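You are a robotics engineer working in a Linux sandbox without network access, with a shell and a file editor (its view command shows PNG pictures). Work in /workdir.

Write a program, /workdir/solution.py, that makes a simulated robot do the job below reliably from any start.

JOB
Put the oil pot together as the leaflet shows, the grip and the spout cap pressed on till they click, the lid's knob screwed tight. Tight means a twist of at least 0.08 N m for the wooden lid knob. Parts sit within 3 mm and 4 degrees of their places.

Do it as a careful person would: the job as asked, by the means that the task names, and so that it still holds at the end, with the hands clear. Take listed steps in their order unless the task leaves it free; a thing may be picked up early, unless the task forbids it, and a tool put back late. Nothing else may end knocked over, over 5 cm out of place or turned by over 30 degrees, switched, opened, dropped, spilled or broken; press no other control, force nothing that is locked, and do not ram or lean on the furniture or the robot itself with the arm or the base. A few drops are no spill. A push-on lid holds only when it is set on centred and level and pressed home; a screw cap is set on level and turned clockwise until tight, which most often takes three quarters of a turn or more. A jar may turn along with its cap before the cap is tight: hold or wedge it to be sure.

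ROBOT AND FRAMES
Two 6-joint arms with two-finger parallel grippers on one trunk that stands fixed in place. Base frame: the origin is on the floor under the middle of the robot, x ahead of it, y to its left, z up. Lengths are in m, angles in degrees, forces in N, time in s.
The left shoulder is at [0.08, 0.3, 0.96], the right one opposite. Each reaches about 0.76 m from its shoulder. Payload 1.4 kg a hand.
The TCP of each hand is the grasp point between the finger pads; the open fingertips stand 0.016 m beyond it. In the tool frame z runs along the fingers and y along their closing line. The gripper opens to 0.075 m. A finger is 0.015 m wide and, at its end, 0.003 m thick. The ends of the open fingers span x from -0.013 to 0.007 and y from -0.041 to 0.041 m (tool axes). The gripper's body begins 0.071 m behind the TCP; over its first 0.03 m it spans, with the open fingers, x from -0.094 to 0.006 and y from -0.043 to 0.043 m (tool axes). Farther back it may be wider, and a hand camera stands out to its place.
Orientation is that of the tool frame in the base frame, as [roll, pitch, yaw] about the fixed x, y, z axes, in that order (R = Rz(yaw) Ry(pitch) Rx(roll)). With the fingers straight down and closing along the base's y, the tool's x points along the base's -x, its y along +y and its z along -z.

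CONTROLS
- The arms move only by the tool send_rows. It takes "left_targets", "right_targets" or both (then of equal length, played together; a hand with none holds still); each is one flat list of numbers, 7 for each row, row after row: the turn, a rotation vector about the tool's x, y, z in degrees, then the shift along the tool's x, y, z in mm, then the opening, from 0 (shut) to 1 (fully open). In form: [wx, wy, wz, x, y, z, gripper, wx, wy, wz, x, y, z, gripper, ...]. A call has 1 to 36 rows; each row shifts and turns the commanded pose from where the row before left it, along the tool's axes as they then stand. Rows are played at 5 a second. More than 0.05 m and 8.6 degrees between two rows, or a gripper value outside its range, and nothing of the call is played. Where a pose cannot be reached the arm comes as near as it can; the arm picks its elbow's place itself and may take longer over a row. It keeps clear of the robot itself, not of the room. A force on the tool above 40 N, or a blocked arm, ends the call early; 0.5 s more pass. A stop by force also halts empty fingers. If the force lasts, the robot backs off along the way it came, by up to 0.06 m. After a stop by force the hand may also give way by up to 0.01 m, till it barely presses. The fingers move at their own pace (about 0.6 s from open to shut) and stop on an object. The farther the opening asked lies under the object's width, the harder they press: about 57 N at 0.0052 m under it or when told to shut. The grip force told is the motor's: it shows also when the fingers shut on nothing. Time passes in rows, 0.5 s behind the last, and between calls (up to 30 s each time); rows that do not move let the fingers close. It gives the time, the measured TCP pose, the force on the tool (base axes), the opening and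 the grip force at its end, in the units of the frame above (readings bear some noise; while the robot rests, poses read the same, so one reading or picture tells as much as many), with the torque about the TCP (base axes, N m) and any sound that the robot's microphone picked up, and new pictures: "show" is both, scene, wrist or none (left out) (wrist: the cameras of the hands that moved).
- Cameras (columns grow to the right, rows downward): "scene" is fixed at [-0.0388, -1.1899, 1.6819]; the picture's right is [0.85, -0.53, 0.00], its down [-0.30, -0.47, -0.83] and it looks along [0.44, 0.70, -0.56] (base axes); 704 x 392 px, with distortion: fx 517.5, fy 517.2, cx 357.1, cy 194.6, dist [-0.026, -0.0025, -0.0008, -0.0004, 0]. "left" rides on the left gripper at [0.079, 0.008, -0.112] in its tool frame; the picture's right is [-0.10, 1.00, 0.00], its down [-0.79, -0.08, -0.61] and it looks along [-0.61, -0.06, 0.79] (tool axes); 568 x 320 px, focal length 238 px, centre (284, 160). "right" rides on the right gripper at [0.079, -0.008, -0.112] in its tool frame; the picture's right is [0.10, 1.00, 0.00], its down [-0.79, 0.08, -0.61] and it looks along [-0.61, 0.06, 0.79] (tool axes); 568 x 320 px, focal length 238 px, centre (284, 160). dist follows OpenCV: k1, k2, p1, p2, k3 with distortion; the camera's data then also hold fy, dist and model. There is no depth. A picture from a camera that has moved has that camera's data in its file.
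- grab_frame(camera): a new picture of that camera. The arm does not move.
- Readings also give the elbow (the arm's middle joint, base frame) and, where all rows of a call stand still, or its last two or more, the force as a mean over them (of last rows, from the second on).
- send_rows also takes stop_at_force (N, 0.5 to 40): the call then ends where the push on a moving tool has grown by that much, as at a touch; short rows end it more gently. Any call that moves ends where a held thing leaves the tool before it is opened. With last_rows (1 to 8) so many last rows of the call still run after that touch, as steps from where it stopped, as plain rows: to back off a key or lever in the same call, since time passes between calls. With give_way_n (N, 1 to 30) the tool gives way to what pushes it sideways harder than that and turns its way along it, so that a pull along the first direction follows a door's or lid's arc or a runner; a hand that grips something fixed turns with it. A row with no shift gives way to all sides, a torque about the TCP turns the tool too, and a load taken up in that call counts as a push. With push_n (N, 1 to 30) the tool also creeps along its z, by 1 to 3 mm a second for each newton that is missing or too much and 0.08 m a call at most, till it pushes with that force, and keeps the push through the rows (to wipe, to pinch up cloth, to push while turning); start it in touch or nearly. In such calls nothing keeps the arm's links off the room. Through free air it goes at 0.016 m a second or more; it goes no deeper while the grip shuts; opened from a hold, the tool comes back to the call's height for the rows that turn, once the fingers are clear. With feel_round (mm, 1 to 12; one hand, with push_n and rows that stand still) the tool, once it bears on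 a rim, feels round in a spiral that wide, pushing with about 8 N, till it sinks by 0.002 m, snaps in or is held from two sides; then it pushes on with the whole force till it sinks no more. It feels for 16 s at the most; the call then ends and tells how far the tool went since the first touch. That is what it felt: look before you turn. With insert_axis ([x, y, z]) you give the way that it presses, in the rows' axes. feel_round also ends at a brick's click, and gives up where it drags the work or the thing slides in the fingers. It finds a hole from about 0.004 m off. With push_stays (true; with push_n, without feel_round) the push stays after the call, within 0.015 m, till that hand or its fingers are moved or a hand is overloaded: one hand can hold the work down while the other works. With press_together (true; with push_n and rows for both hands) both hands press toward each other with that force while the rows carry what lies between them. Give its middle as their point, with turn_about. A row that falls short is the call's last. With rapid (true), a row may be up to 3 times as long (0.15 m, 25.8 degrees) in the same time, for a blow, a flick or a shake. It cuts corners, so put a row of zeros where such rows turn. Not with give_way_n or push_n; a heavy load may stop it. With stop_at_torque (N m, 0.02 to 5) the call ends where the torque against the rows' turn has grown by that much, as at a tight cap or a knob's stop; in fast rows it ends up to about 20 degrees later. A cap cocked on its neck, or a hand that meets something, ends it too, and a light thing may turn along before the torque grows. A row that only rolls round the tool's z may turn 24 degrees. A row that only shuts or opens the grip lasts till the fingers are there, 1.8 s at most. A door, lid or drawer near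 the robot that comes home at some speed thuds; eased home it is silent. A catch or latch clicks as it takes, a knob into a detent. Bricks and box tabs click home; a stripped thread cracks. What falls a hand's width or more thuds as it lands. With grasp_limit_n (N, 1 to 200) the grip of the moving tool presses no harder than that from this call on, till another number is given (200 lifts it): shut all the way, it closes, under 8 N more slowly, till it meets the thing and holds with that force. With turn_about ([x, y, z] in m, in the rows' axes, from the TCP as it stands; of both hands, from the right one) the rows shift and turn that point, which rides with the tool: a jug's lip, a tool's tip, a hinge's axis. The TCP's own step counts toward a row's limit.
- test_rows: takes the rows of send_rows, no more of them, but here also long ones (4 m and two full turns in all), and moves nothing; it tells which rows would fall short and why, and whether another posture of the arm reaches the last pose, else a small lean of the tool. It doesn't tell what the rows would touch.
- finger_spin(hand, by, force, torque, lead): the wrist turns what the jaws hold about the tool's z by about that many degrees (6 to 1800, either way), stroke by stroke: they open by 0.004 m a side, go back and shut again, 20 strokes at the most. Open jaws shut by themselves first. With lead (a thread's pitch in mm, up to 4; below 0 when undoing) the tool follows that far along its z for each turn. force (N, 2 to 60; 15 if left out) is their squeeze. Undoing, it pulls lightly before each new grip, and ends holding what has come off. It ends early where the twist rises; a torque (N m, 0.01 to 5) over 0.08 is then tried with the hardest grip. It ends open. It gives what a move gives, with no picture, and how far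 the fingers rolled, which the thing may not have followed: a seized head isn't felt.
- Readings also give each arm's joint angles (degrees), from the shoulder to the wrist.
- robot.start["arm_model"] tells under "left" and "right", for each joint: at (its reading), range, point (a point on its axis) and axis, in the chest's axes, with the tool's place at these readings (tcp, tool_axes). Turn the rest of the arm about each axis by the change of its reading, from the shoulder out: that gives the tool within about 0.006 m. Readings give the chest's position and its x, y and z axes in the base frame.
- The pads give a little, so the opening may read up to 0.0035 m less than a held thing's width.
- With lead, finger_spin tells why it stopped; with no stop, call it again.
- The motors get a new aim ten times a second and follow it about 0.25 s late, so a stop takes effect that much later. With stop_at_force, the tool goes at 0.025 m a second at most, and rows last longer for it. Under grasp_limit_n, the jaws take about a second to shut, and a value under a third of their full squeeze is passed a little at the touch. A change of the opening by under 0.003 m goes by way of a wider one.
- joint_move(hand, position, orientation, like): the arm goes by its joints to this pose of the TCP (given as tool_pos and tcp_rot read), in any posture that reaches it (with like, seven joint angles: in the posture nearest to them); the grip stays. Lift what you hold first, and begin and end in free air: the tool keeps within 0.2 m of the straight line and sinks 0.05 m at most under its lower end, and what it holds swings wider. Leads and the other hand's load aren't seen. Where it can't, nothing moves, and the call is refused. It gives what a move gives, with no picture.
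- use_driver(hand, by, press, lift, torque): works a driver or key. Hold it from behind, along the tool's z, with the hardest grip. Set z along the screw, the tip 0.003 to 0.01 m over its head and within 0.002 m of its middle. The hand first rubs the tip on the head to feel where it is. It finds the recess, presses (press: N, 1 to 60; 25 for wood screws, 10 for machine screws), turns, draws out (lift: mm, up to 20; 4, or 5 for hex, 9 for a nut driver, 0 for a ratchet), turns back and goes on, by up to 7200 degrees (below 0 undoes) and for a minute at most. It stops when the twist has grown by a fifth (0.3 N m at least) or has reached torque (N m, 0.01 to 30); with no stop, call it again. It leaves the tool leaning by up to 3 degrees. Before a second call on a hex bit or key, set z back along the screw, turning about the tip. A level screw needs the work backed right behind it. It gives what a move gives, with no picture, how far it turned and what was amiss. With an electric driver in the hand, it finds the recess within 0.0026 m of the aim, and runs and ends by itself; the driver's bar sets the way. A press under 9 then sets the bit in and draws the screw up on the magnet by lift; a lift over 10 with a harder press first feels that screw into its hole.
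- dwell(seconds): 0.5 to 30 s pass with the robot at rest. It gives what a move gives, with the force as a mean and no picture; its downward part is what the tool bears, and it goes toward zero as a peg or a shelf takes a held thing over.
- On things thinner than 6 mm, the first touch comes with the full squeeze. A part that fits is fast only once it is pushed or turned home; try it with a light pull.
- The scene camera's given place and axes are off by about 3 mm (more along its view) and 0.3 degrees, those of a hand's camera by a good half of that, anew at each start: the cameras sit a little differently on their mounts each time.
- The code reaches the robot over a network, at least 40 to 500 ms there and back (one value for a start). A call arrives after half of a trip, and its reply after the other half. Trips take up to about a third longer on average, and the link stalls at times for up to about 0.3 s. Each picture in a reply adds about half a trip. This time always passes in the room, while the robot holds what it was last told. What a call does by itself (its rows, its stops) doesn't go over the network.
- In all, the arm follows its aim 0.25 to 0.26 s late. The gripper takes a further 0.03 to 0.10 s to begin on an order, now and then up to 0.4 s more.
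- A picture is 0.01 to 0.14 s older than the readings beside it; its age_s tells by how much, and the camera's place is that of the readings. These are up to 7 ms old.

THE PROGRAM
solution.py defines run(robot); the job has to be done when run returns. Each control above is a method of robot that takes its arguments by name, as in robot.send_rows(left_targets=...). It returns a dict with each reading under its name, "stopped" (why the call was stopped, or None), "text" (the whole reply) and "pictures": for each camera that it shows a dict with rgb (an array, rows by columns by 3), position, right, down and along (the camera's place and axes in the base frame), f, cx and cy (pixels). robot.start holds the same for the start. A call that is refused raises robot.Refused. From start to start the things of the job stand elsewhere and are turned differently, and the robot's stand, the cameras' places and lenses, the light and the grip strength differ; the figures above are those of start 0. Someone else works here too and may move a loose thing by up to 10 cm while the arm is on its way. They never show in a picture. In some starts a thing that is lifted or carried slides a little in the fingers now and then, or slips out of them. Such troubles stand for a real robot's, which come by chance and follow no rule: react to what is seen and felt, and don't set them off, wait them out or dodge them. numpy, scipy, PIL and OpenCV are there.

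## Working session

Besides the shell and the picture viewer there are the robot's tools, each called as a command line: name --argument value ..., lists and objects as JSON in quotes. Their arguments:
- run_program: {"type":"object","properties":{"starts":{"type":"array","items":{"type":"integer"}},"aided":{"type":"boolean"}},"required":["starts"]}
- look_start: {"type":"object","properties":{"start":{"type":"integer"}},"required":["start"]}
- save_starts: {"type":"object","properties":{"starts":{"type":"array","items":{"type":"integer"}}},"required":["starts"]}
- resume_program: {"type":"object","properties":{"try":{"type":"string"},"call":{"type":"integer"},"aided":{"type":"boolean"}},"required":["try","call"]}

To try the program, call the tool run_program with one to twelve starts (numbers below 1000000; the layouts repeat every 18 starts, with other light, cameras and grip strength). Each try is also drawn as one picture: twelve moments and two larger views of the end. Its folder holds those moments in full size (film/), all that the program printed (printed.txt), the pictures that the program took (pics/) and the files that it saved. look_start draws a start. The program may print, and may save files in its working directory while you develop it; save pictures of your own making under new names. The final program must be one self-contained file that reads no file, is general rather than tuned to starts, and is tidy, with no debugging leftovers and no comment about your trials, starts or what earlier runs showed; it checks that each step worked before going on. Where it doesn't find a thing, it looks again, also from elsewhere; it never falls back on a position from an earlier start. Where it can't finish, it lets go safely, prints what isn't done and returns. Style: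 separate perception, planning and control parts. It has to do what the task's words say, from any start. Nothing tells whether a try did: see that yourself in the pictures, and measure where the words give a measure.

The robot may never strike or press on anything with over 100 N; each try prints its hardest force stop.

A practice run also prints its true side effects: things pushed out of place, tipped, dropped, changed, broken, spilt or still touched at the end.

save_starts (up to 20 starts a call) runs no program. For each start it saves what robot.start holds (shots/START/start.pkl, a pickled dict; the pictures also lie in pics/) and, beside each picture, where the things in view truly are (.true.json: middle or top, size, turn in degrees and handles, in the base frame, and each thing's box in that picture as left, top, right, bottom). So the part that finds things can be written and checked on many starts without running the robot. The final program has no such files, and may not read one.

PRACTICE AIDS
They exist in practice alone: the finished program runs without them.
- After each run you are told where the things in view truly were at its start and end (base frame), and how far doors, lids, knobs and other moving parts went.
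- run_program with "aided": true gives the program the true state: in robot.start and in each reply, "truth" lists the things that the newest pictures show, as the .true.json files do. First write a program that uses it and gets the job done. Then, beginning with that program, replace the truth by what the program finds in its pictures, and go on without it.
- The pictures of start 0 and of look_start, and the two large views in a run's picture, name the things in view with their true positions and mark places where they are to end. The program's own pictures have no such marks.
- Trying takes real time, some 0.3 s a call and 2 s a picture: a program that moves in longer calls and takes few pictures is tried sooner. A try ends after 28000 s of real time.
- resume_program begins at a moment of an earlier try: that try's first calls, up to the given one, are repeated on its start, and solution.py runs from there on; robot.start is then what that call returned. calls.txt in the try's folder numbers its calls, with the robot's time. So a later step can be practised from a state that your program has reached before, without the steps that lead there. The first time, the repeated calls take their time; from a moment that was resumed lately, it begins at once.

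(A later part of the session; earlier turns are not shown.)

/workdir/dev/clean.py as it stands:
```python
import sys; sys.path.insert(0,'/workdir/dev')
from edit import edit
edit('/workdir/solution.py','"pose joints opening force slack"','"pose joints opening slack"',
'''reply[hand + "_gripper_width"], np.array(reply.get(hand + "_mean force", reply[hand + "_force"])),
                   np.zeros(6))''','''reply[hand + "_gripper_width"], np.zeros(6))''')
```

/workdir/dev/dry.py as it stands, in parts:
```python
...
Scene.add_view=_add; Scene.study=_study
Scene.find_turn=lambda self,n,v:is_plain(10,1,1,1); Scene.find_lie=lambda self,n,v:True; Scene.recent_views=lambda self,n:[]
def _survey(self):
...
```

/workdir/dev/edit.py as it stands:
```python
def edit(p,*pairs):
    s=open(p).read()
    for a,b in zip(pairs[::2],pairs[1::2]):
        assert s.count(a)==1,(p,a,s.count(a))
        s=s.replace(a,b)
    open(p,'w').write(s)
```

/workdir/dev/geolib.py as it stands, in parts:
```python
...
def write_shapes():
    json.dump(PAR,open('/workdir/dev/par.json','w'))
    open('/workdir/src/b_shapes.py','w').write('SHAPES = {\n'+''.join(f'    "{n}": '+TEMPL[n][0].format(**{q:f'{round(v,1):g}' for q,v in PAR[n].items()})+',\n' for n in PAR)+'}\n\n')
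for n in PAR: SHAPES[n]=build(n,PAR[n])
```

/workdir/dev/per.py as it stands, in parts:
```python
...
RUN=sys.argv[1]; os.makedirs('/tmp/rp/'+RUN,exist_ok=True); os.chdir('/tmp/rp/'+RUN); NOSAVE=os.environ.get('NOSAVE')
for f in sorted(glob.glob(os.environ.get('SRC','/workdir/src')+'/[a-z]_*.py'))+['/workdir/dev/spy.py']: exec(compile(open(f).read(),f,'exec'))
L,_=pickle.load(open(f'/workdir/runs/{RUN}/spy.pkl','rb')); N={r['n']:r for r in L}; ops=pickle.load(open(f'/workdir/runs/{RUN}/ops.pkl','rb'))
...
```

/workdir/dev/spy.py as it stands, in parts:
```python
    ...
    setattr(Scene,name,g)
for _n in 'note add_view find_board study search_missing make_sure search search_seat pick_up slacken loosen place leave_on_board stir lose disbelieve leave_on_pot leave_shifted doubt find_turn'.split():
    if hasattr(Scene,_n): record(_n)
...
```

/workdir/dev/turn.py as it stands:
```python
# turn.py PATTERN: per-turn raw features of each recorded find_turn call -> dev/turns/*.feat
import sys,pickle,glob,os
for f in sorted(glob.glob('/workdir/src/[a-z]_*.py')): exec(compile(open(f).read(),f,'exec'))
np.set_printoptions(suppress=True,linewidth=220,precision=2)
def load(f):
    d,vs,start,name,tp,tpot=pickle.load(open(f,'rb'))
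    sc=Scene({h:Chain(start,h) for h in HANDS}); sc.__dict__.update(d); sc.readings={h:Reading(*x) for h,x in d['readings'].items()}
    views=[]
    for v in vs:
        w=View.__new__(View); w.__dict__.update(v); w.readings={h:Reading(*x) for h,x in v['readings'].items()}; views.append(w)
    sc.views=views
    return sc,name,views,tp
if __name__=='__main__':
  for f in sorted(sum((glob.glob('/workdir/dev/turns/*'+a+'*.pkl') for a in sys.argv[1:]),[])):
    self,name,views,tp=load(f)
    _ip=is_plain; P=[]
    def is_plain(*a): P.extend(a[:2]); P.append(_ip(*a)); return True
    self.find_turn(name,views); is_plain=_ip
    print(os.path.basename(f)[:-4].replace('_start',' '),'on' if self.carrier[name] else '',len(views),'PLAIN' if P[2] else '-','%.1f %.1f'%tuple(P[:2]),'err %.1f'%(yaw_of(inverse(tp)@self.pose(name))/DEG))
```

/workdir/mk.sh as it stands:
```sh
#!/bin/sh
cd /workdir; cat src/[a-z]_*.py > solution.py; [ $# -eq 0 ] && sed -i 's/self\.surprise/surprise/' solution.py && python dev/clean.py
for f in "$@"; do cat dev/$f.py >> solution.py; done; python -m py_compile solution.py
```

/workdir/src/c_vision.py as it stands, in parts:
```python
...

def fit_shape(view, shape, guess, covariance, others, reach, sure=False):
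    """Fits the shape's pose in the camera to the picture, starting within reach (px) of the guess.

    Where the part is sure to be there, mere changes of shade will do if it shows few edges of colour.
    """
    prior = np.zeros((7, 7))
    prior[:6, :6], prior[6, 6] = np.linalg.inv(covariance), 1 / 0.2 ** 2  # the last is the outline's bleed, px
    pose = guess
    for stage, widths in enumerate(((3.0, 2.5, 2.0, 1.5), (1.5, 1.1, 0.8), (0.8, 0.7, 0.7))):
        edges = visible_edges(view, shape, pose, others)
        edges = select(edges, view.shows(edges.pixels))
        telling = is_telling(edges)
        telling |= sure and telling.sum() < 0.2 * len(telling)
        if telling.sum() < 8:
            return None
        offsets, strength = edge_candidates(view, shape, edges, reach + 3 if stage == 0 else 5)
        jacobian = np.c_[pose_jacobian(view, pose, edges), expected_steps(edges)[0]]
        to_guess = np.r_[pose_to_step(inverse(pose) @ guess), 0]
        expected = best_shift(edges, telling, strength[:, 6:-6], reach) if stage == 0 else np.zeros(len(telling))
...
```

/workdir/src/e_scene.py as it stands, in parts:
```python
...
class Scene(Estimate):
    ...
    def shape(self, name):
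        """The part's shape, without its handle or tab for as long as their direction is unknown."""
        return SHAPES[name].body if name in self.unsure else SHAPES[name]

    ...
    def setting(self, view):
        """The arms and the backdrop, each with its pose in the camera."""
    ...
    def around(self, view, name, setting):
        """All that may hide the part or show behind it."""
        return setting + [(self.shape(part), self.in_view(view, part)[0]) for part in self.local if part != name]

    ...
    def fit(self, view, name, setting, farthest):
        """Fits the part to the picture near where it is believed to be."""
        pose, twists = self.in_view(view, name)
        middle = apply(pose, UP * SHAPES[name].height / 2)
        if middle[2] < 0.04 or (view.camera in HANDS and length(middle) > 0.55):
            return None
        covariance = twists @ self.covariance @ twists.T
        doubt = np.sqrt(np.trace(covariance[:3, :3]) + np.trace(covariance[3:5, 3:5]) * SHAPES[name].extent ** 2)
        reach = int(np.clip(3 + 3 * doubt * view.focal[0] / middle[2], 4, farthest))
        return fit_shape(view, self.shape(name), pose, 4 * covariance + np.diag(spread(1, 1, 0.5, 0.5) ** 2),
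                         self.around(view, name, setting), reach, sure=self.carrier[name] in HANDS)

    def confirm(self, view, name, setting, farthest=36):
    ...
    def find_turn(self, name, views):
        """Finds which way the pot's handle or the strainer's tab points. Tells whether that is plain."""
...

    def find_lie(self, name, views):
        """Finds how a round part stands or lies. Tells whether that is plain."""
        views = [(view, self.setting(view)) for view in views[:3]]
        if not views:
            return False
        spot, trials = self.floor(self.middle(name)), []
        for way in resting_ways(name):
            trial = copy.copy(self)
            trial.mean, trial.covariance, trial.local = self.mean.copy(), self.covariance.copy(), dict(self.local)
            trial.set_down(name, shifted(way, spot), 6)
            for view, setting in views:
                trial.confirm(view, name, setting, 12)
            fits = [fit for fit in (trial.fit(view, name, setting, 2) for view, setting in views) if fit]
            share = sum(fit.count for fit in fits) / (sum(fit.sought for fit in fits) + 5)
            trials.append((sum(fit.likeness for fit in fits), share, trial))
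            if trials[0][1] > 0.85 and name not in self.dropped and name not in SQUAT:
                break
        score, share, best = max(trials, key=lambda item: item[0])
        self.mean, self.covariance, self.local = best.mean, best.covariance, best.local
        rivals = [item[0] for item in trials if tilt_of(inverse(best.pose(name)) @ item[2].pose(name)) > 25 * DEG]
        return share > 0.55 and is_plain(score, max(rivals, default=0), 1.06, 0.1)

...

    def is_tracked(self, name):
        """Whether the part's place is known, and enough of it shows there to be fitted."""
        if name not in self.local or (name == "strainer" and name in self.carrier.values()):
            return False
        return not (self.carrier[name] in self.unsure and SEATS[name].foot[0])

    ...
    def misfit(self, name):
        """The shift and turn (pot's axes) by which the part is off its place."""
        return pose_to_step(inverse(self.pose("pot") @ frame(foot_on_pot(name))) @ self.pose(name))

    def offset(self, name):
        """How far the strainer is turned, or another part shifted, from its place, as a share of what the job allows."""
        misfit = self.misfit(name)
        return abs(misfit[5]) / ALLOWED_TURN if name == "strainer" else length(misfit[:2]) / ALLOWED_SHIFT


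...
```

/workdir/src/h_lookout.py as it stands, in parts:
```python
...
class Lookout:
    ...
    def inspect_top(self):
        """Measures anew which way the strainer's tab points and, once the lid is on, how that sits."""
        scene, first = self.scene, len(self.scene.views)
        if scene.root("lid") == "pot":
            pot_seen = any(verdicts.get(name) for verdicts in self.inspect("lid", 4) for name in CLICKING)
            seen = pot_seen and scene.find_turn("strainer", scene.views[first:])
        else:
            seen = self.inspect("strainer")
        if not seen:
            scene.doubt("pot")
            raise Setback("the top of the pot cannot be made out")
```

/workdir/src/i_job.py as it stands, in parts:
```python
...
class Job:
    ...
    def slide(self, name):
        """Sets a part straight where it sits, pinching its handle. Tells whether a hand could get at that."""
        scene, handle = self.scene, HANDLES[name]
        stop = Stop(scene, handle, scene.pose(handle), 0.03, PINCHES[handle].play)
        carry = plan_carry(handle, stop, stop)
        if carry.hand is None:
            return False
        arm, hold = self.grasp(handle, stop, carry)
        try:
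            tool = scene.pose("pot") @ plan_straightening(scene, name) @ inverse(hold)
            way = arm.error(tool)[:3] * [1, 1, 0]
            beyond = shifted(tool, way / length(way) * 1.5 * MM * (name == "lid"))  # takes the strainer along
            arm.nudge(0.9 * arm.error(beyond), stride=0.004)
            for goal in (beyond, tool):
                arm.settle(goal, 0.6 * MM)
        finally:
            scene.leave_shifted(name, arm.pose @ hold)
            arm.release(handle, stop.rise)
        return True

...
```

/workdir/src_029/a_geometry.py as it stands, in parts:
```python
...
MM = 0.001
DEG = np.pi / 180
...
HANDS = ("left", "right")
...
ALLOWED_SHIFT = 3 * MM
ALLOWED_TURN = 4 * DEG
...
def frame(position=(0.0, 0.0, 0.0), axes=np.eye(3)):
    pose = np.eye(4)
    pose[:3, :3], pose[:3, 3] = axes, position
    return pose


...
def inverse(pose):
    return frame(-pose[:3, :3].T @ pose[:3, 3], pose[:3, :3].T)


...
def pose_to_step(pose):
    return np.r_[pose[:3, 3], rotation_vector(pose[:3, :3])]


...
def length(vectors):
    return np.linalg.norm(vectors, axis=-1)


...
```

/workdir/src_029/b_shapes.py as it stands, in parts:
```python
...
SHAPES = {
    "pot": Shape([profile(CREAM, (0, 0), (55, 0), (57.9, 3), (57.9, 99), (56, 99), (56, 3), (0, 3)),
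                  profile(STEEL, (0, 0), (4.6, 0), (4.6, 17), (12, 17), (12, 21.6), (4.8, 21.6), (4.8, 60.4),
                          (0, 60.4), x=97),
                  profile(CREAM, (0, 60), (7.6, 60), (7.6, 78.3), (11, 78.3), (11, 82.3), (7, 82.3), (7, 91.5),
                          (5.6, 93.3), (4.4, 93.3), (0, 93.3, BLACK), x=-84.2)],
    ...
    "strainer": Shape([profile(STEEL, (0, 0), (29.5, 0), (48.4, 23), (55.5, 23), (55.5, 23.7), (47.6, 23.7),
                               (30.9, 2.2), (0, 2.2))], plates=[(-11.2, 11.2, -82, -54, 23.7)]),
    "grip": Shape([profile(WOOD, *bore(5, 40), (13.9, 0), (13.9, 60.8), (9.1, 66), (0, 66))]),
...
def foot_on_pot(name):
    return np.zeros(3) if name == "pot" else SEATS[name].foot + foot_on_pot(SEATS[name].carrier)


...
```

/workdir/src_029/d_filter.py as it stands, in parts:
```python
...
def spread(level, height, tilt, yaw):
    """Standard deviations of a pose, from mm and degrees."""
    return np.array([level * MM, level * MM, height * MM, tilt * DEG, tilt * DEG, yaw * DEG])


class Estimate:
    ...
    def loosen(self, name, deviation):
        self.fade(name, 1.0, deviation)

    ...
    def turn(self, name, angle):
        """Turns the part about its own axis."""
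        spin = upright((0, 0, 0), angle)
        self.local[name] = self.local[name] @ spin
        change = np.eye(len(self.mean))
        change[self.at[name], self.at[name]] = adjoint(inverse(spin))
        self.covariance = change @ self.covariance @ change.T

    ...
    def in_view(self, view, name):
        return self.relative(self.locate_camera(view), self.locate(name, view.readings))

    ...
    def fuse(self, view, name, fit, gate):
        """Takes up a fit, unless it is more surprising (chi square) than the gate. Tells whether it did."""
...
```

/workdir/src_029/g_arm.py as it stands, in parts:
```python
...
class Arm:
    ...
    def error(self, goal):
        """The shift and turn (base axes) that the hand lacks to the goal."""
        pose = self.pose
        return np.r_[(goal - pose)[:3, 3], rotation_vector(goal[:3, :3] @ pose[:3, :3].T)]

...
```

```bash
cd /workdir && export OMP_NUM_THREADS=1; sed -n 273,294p src/a_geometry.py; cat > /tmp/tab.py <<'E'
exec(open('/workdir/dev/turn.py').read().split("if __name__")[0])
np.set_printoptions(precision=1)
U=np.array([MM]*3+[DEG]*3); E0=[];E1=[]
_ve=visible_edges
for f in sorted(glob.glob('/workdir/dev/turns/*strainer.pkl')):
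    self,name,views,tp=load(f)
    if not self.carrier[name]: continue
    tpot=pickle.load(open(f,'rb'))[5]
    true=(pose_to_step(inverse(tpot@frame(foot_on_pot(name)))@tp)/U)[[0,1,5]]
    ok=self.find_turn(name,views); e0=(self.misfit(name)/U)[[0,1,5]]; lid0=self.misfit('lid')[:2]/MM
    visible_edges=lambda v,s,p,o:_ve(v,s,p,o,s.radius+4*MM); info=[]
    self.loosen(name,spread(0,0,0,2))
    for v in views:
        pose,tw=self.in_view(v,name); C=tw@self.covariance@tw.T
        fit=fit_shape(v,SHAPES[name],pose,4*C+np.diag(spread(1,1,.5,.5)**2),self.around(v,name,self.setting(v)),4,True)
        if fit and fit.share>.5: r=self.fuse(v,name,fit,70); info.append('%.1f/%d/%.0f'%(fit.share,fit.count,self.surprise))
        else: info.append('-')
    visible_edges=_ve
    e1=(self.misfit(name)/U)[[0,1,5]]; E0.append(e0-true); E1.append(e1-true)
    print(os.path.basename(f)[:-13].replace('_start',' '),true,e0-true,e1-true,self.misfit('lid')[:2]/MM-lid0,*info)
np.set_printoptions(precision=2)
for E in (E0,E1): print(np.mean(E,0),np.std(E,0))
E
python /tmp/tab.py
```

```text
            if abs(normal[0, i]) > 0.05:
                cosine = (r - normal[1, i] * (eye[2] - z) / normal[0, i]) / np.hypot(eye[0] - x, eye[1])
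                for side in (-1, 1) if abs(cosine) < 1 else ():
                    angle = np.arctan2(eye[1], eye[0] - x) + side * np.arccos(cosine)
                    out = np.array([np.cos(angle), np.sin(angle), 0])
                    line(r * out + [x, 0, z], (r + self.dr[i]) * out + [x, 0, z + self.dz[i]])
        for x0, x1, y0, y1, z in self.plates:
            corners = np.array([[x0, y0, z], [x1, y0, z], [x1, y1, z], [x0, y1, z]])
            for k in range(4):
                line(corners[k - 1], corners[k])
        plain = sum(len(piece[0]) for piece in pieces)
        if self.ring is not None:
            points, out = circle(0, *self.ring[:2])
            pieces.append((points, np.cross(UP, out)))
        points, tangents = (np.vstack(column) for column in zip(*pieces))
        return points, tangents, np.arange(len(points)) >= plain


def profile(material, *corners, x=0):
    return x, [(corner + (material,))[:3] for corner in corners]


027 101_522 [-0.5  0.5  2. ] [-0.6 -1.8 -0.2] [-1.  -1.1 -0.1] [ 0. -0.] 0.9/21/1 0.9/33/1 1.0/35/6 0.7/17/0
027 101_557 [-0.5  0.5  2. ] [-0.5 -1.7  0.4] [-0.2 -1.   0. ] [ 0. -0.] 0.8/19/1 0.9/32/1 1.0/32/7 0.7/18/0
027 101_582 [1.  0.5 0. ] [-1.5 -0.9  1.2] [-1.1 -0.8  0.6] [ 0. -0.] 0.9/19/1 0.9/32/1 1.0/33/4 0.8/20/0
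027 125_476 [-2.5  0.2  0. ] [ 1.4  0.3 -0.3] [ 0.7 -0.3 -0.1] [ 0. -0.] 1.0/26/1 1.0/14/1 1.0/33/1 1.0/35/3
027 125_512 [-0.5  0.2  0. ] [-0.4 -0.5  1. ] [ 0.1 -0.7  0.1] [-0.  0.] 1.0/26/1 1.0/14/1 1.0/32/1 1.0/33/2
027 126_450 [-0.5 -2.  -2. ] [1.1 1.  0.5] [ 1.5 -0.6 -0.1] [ 0. -0.] - 0.8/32/1 0.7/20/0 0.7/24/3
027 126_484 [-0.  -0.1 -2. ] [ 0.2 -0.9  0.8] [ 0.9 -2.4  0. ] [-0. -0.] - 0.9/36/2 0.8/28/0 0.6/20/5
027 133_423 [-1.   4.5  0. ] [ 0.5 -1.7  0.6] [-0.2 -0.3  0.6] [-0. -0.] 1.0/24/3 1.0/16/1 0.9/28/2 0.8/24/2
027 133_452 [-0.8  0.5 -1. ] [0.  1.4 0.7] [-0.5 -0.5  1.1] [ 0. -0.] 1.0/18/3 1.0/19/3 1.0/30/1 0.9/29/3
027 136_666 [  1.1  -0.5 -11. ] [-0.9  0.4  0.4] [-0.5  0.2 -0.8] [0.1 0.1] 0.7/26/0 1.0/29/0 1.0/20/2 -
027 136_693 [ 1.4 -0.8  0. ] [-0.7 -0.2  0.8] [-1.2  0.2 -0.5] [0. 0.] 0.7/15/5 1.0/29/5 - -
027 139_452 [-3.1  0.5 -4. ] [ 0.3 -1.6  0.2] [0.1 0.1 0.7] [-0.1  0. ] 0.6/16/1 1.0/29/2 1.0/20/0 0.8/24/3
027 139_481 [ 0.  -0.5  0. ] [-0.5 -0.6  0.7] [-0.2  0.3  1.2] [ 0. -0.] - 1.0/30/1 1.0/19/1 0.8/27/2
027 139_514 [ 0.  -1.5  0. ] [-0.4 -0.6  0.8] [ 0.1 -0.3  0.7] [ 0. -0.] 0.6/15/0 1.0/31/2 1.0/17/1 0.8/25/1
027 139_550 [-0.2 -0.5  1. ] [-0.  -1.7  0.6] [ 0.1 -0.   0.4] [ 0. -0.] 0.7/17/1 0.9/30/2 1.0/18/1 0.9/29/4
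027 139_586 [-0.2 -1.5  1. ] [ 0.  -1.9  0.4] [0.  0.2 0.5] [ 0. -0.] 0.6/14/2 1.0/32/2 1.0/17/1 0.8/27/3
027 139_616 [-0.2 -1.5  1. ] [ 0.1 -2.4  0.3] [ 0.1 -0.3  0.6] [ 0. -0.] 0.6/14/4 1.0/31/2 1.0/17/0 0.8/24/3
027 139_651 [ 0.8 -1.5  1. ] [-0.6 -2.6  0.9] [-0.6  0.4  1. ] [0.1 0. ] 0.6/13/5 1.0/32/1 1.0/16/2 0.9/28/9
027 142_478 [ 2.2  2.9 -9. ] [-0.6 -2.8  1.3] [-0.2 -0.8  0.9] [-0.3  0.1] 0.9/18/4 0.9/16/0 0.9/28/7 0.7/20/1
027 142_512 [ 0.8 -0.   0. ] [-0.2 -0.8  1. ] [0.2 0.1 0.6] [-0.  0.] 0.8/18/2 1.0/18/1 0.9/30/5 0.6/14/0
027 142_543 [-0.1  1.1  0. ] [ 0.1 -1.6  0.7] [ 0.2 -0.7  0.3] [-0. -0.] 0.8/18/2 1.0/18/1 1.0/32/4 0.5/13/0
027 150_489 [ 1.  -1.7 -2. ] [ 1.1  1.2 -1.6] [ 0.5 -0.1 -1.3] [ 0.1 -0. ] 0.9/25/0 - 1.0/28/4 1.0/33/6
027 150_513 [-1.2 -0.8  3. ] [ 1.9  0.7 -2.3] [ 1.  -0.6 -1.3] [-0.  0.] - - 0.8/27/2 1.0/32/2
028 122_429 [ 2.   3.2 -2. ] [-0.2 -1.6  0.3] [-0.4 -0.6  0.2] [-0.1 -0. ] 1.0/23/2 1.0/26/1 0.9/28/6 0.6/14/1
028 122_467 [ 0.2  0.1 -2. ] [ 0.5  0.3 -0.5] [-0.3 -0.5  0. ] [ 0.  -0.1] 0.9/20/0 1.0/19/3 0.9/27/5 0.7/17/2
028 122_501 [-0.8  0.1  2. ] [ 1.  -0.5 -0.3] [ 0.5 -0.8 -0.4] [-0. -0.] 0.8/20/1 1.0/13/4 1.0/32/2 0.8/18/2
028 122_534 [-0.8  0.1  2. ] [ 0.7 -0.5 -0. ] [ 0.4 -0.6 -0.1] [ 0. -0.] 0.9/21/0 1.0/19/4 1.0/30/6 0.7/16/0
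028 131_455 [-1.5  1.5 -2. ] [-0.6 -0.7 -0.1] [-0.5  0.1 -0. ] [-0.  0.] 0.9/20/0 1.0/29/1 1.0/20/0 0.9/21/1
028 131_486 [ 0.5  0.5 -2. ] [-2.1  0.1  1.6] [-1.  -0.3  0.6] [ 0. -0.] 0.9/19/1 1.0/30/2 1.0/14/0 1.0/23/3
028 137_490 [-3.5  2.5  2. ] [ 1.  -1.6 -0.1] [ 1.  -0.9  0.3] [ 0. -0.] 0.5/13/1 1.0/29/4 1.0/32/4 0.8/20/1
028 137_523 [-1.7 -0.5  3. ] [-0.1  0.2  0.9] [0.6 0.4 0.3] [ 0.  -0.1] - 1.0/31/0 1.0/32/2 0.8/19/1
028 137_545 [-0.  -0.5  0. ] [-0.2 -0.4  0.8] [-0.  -0.4  1. ] [ 0. -0.] - 1.0/32/0 0.9/30/2 1.0/21/0
028 137_571 [-1.2  0.5  1. ] [ 0.7 -1.3  0.2] [ 0.7 -0.3  0.1] [-0. -0.] - 1.0/31/2 1.0/32/2 0.8/20/1
028 143_427 [-2.8 -0.   2. ] [ 0.4 -0.2 -1.1] [ 0.1 -0.6 -0.9] [0. 0.] 1.0/26/0 1.0/12/0 1.0/33/2 1.0/35/2
028 143_456 [-0.5  0.1  1. ] [-1.7 -0.5  1.7] [-0.5 -0.4  0.1] [-0. -0.] 1.0/27/1 0.9/12/0 1.0/33/2 1.0/34/1
028 143_489 [-0.3  0.1  0. ] [-0.8 -0.5  1.4] [ 0.  -0.2  0.4] [-0.  0.] 1.0/25/1 1.0/12/1 1.0/33/1 1.0/33/1
028 144_454 [-2.4 -2.8  1. ] [ 0.6  0.1 -1.5] [ 0.6 -2.6 -0.7] [ 0. -0.] 0.9/25/0 0.9/33/7 0.8/25/1 0.7/26/9
028 144_484 [-0.5 -0.1  0. ] [-0.7 -2.1  0.4] [-0.6 -1.3  0.5] [-0.  0.] 0.8/28/0 0.8/33/1 - 0.8/26/1
028 146_453 [0.4 1.6 1. ] [-0.1 -1.   1. ] [ 0.7 -0.3  0. ] [-0. -0.] 0.9/18/2 1.0/19/2 0.9/16/0 1.0/32/0
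028 148_459 [-2.4 -2.1 -9. ] [ 1.   0.5 -2. ] [ 0.5 -0.4 -1.7] [ 0.2 -0.1] 0.8/28/0 0.8/26/12 0.7/21/3 -
028 148_495 [-2.3  1.2  3. ] [ 0.8 -1.  -1.9] [ 0.1 -0.1 -1.4] [0. 0.] 0.9/12/0 1.0/39/10 0.9/9/1 0.8/10/2
028 148_527 [-0.5  1.2  4. ] [-0.8 -0.6 -0.2] [-0.7 -0.5 -0.4] [ 0. -0.] 0.9/14/0 1.0/40/16 0.9/11/2 0.9/13/3 0.5/19/2
028 148_553 [0.2 1.3 1. ] [-1.  -0.8 -0.6] [-0.7 -0.4 -0.5] [0. 0.] 0.9/12/0 1.0/39/10 1.0/30/4 0.9/11/4 0.5/19/2
028 151_486 [-1.5 -0.5 -1. ] [ 0.  -0.4  0.7] [-0.5  1.1  1.1] [-0.  0.] 0.9/23/2 1.0/14/1 1.0/32/1 0.8/17/2
028 151_520 [-1.3  1.4 -1. ] [-0.4 -2.5  1.3] [-0.9 -0.8  1.5] [0. 0.] 0.9/23/2 1.0/15/1 1.0/32/3 0.8/17/2
028 155_471 [-2.6  2.4 -6. ] [ 0.7 -0.9 -0.5] [0.7 0.8 0.2] [-0.2 -0. ] - 1.0/31/2 0.9/30/2 0.9/19/3
028 155_496 [-1.5 -0.5  2. ] [ 0.7 -0.3 -0.7] [ 0.6  0.6 -0.5] [ 0. -0.] - 1.0/31/2 0.9/31/1 1.0/23/1
028 155_527 [-1.2 -0.5  1. ] [ 0.5 -0.6 -0.1] [0.8 0.  0.2] [ 0. -0.] - 1.0/32/1 1.0/32/2 0.8/21/1
[-0.01 -0.75  0.2 ] [0.8  0.98 0.94]
[ 0.02 -0.38  0.1 ] [0.62 0.65 0.7 ]
```

```bash
cd /workdir && export OMP_NUM_THREADS=1; python - <<'E'
import sys; sys.path.insert(0,'dev')
from edit import edit
edit('src/b_shapes.py',"plates=[(-11.2, 11.2, -82, -54, 23.7)]","plates=[(-11.2, 11.2, -82.4, -54, 23.7)]")
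edit('src/c_vision.py',
"def fit_shape(view, shape, guess, covariance, others, reach, sure=False):",
"def fit_shape(view, shape, guess, covariance, others, reach, sure=False, beyond=0.0):",
"""    Where the part is sure to be there, mere changes of shade will do if it shows few edges of colour.
""",
"""    Where the part is sure to be there, mere changes of shade will do if it shows few edges of colour.
    Only what lies beyond the given distance from the part's axis is fitted.
""",
"""        edges = visible_edges(view, shape, pose, others)
""",
"""        edges = visible_edges(view, shape, pose, others, beyond)
""")
edit('src/e_scene.py',
"""        return fit_shape(view, self.shape(name), pose, 4 * covariance + np.diag(spread(1, 1, 0.5, 0.5) ** 2),
                         self.around(view, name, setting), reach, sure=self.carrier[name] in HANDS)
""",
"""        covered = self.is_covered(name)
        return fit_shape(view, self.shape(name), pose, 4 * covariance + np.diag(spread(1, 1, 0.5, 0.5) ** 2),
                         self.around(view, name, setting), reach, sure=covered or self.carrier[name] in HANDS,
                         beyond=covered * (SHAPES[name].radius + 4 * MM))
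""",
"""    def find_lie(self, name, views):
""",
"""    def find_tab(self, views):
        \"\"\"Measures the strainer under the lid by its tab. Tells whether the pictures show that plainly.\"\"\"
        if not self.find_turn("strainer", views):
            return False
        self.loosen("strainer", spread(0, 0, 0, 2))
        for view in views:
            fit = self.fit(view, "strainer", self.setting(view), 4)
            if fit and fit.share > 0.5:
                self.fuse(view, "strainer", fit, self.GATE)
        return True

    def find_lie(self, name, views):
""",
"""    def is_tracked(self, name):
        \"\"\"Whether the part's place is known, and enough of it shows there to be fitted.\"\"\"
        if name not in self.local or (name == "strainer" and name in self.carrier.values()):
""",
"""    def is_covered(self, name):
        return name == self.carrier.get("lid")

    def is_tracked(self, name):
        \"\"\"Whether the part's place is known, and enough of it shows there to be fitted.\"\"\"
        if name not in self.local or self.is_covered(name):
""",
"""        \"\"\"How far the strainer is turned, or another part shifted, from its place, as a share of what the job allows.\"\"\"
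        misfit = self.misfit(name)
        return abs(misfit[5]) / ALLOWED_TURN if name == "strainer" else length(misfit[:2]) / ALLOWED_SHIFT
""",
"""        \"\"\"How far the strainer is turned, or the lid or its seat shifted, as a share of what the job allows.\"\"\"
        if name == "strainer":
            return abs(self.misfit(name)[5]) / ALLOWED_TURN
        return max(length(self.misfit(part)[:2]) for part in (name, self.carrier[name])) / ALLOWED_SHIFT
""")
edit('src/h_lookout.py','scene.find_turn("strainer", scene.views[first:])','scene.find_tab(scene.views[first:])')
edit('src/i_job.py',
"""            way = arm.error(tool)[:3] * [1, 1, 0]
""",
"""            way = (arm.error(tool)[:3] / 2 + (scene.pose("pot") - scene.pose("strainer"))[:3, 3]) * [1, 1, 0]
""")
edit('dev/spy.py',"leave_shifted doubt find_turn'","leave_shifted doubt find_turn find_tab'")
E
sed -n 104,115p dev/spy.py | cut -c1-250; W=420 sh dev/sb.sh 027_start125 "cup does not" 2 0;  W=420 sh dev/sb.sh 027_start101 "cup does not" 2 0; grep -n "SETBACK.*cup does not" runs/027_start125/trace.txt
```

```text
    f=getattr(Scene,name)
    def g(self,*a):
        if not DEPTH[0]:
            b=[('view',self.views.index(x)) if isinstance(x,View) else ('views',[self.views.index(v) for v in x]) if isinstance(x,list) else ('reply',SPY.n) if isinstance(x,dict) else x for x in a]
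            OPS.append((name,b,SPY.n,dict(self.unsure)))
        DEPTH[0]+=1
        try: return f(self,*a)
        finally: DEPTH[0]-=1
    setattr(Scene,name,g)
for _n in 'note add_view find_board study search_missing make_sure search search_seat pick_up slacken loosen place leave_on_board stir lose disbelieve leave_on_pot leave_shifted doubt find_turn find_tab'.split():
    if hasattr(Scene,_n): record(_n)
SK=('mean','covariance','local','carrier','board','unsure','doubts','dropped','mishaps')
[123] lined cup err[-0.6 2. 1. ] tilt 0.2/1 pot err[-1.2 1.2 -0.1] tilt 0.1/0 yaw -0.4 ['left', 'right']
[135] sink 16.7 -0.1,-0.6,39.5 L-12 F2 | 0.3,-0.4,32.2 L-14 F-1 | 0.2,-0.2,28.5 L-11 F0 | -0.2,0.4,22.6 L-11 F-1 | 1.0,-0.9,21.7 L-6 F4 | 1.0,-0.8,19.8 L-2 F1 | 0.9,-1.0,19.0 L3 F3 | 0.4,-0.4,18.2 L8 F2 | 1.5,-2.4,16.7 L13 F6
[138] SETBACK the cup does not go in
[150] lined cup err[2.8 1.9 0.1] tilt 0.2/0 pot err[1.9 1.9 0. ] tilt 0.0/0 yaw 0.3 ['left', 'right']
[161] sink 16.4 1.3,-0.8,42.4 L-9 F-3 | 0.0,0.2,33.1 L-12 F2 | 0.2,1.5,27.1 L-12 F1 | 1.8,-0.6,26.0 L-7 F0 | 0.7,-0.6,20.9 L-6 F2 | 0.2,-1.1,19.5 L-2 F2 | -0.2,-0.4,18.2 L3 F-1 | 0.3,-0.2,17.5 L9 F-1 | 0.8,-1.5,16.4 L14 F3
[164] SETBACK the cup does not go in
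123:[138 272s 430r] SETBACK <run_path>.Setback: the cup does not go in
```

```bash
cd /workdir && export OMP_NUM_THREADS=1; sed -i 's/^Scene.find_turn=lambda self,n,v:is_plain(10,1,1,1);/Scene.find_tab=lambda self,v:True; Scene.find_turn=lambda self,n,v:is_plain(10,1,1,1);/' dev/dry.py; ./mk.sh spy; python dev/dry.py 0 2>&1 | tail -3; python - <<'E'
exec(open('/workdir/dev/turn.py').read().split("if __name__")[0])
for f in ('028_start155_471','027_start142_478'):
    s,n,v,tp=load(f'/workdir/dev/turns/{f}_strainer.pkl'); print(s.find_tab(v),s.misfit('strainer')*1000,s.offset('lid'),s.offset('strainer'))
E
cat dev/resume.txt
```

```text
Done: set the strainer and the lid straight.
The oil pot is put together.
0 calls 407 pics 101 time 749.3000000000266
True [  -1.91    3.54    0.36    6.2     2.19 -101.43] 1.3401042524844795 1.4529273943970895
True [   2.      2.42    0.23    5.3    -2.12 -140.92] 1.0471279473408357 2.018490948376371
/workdir/runs/025_start209/ck_373.pkl
```

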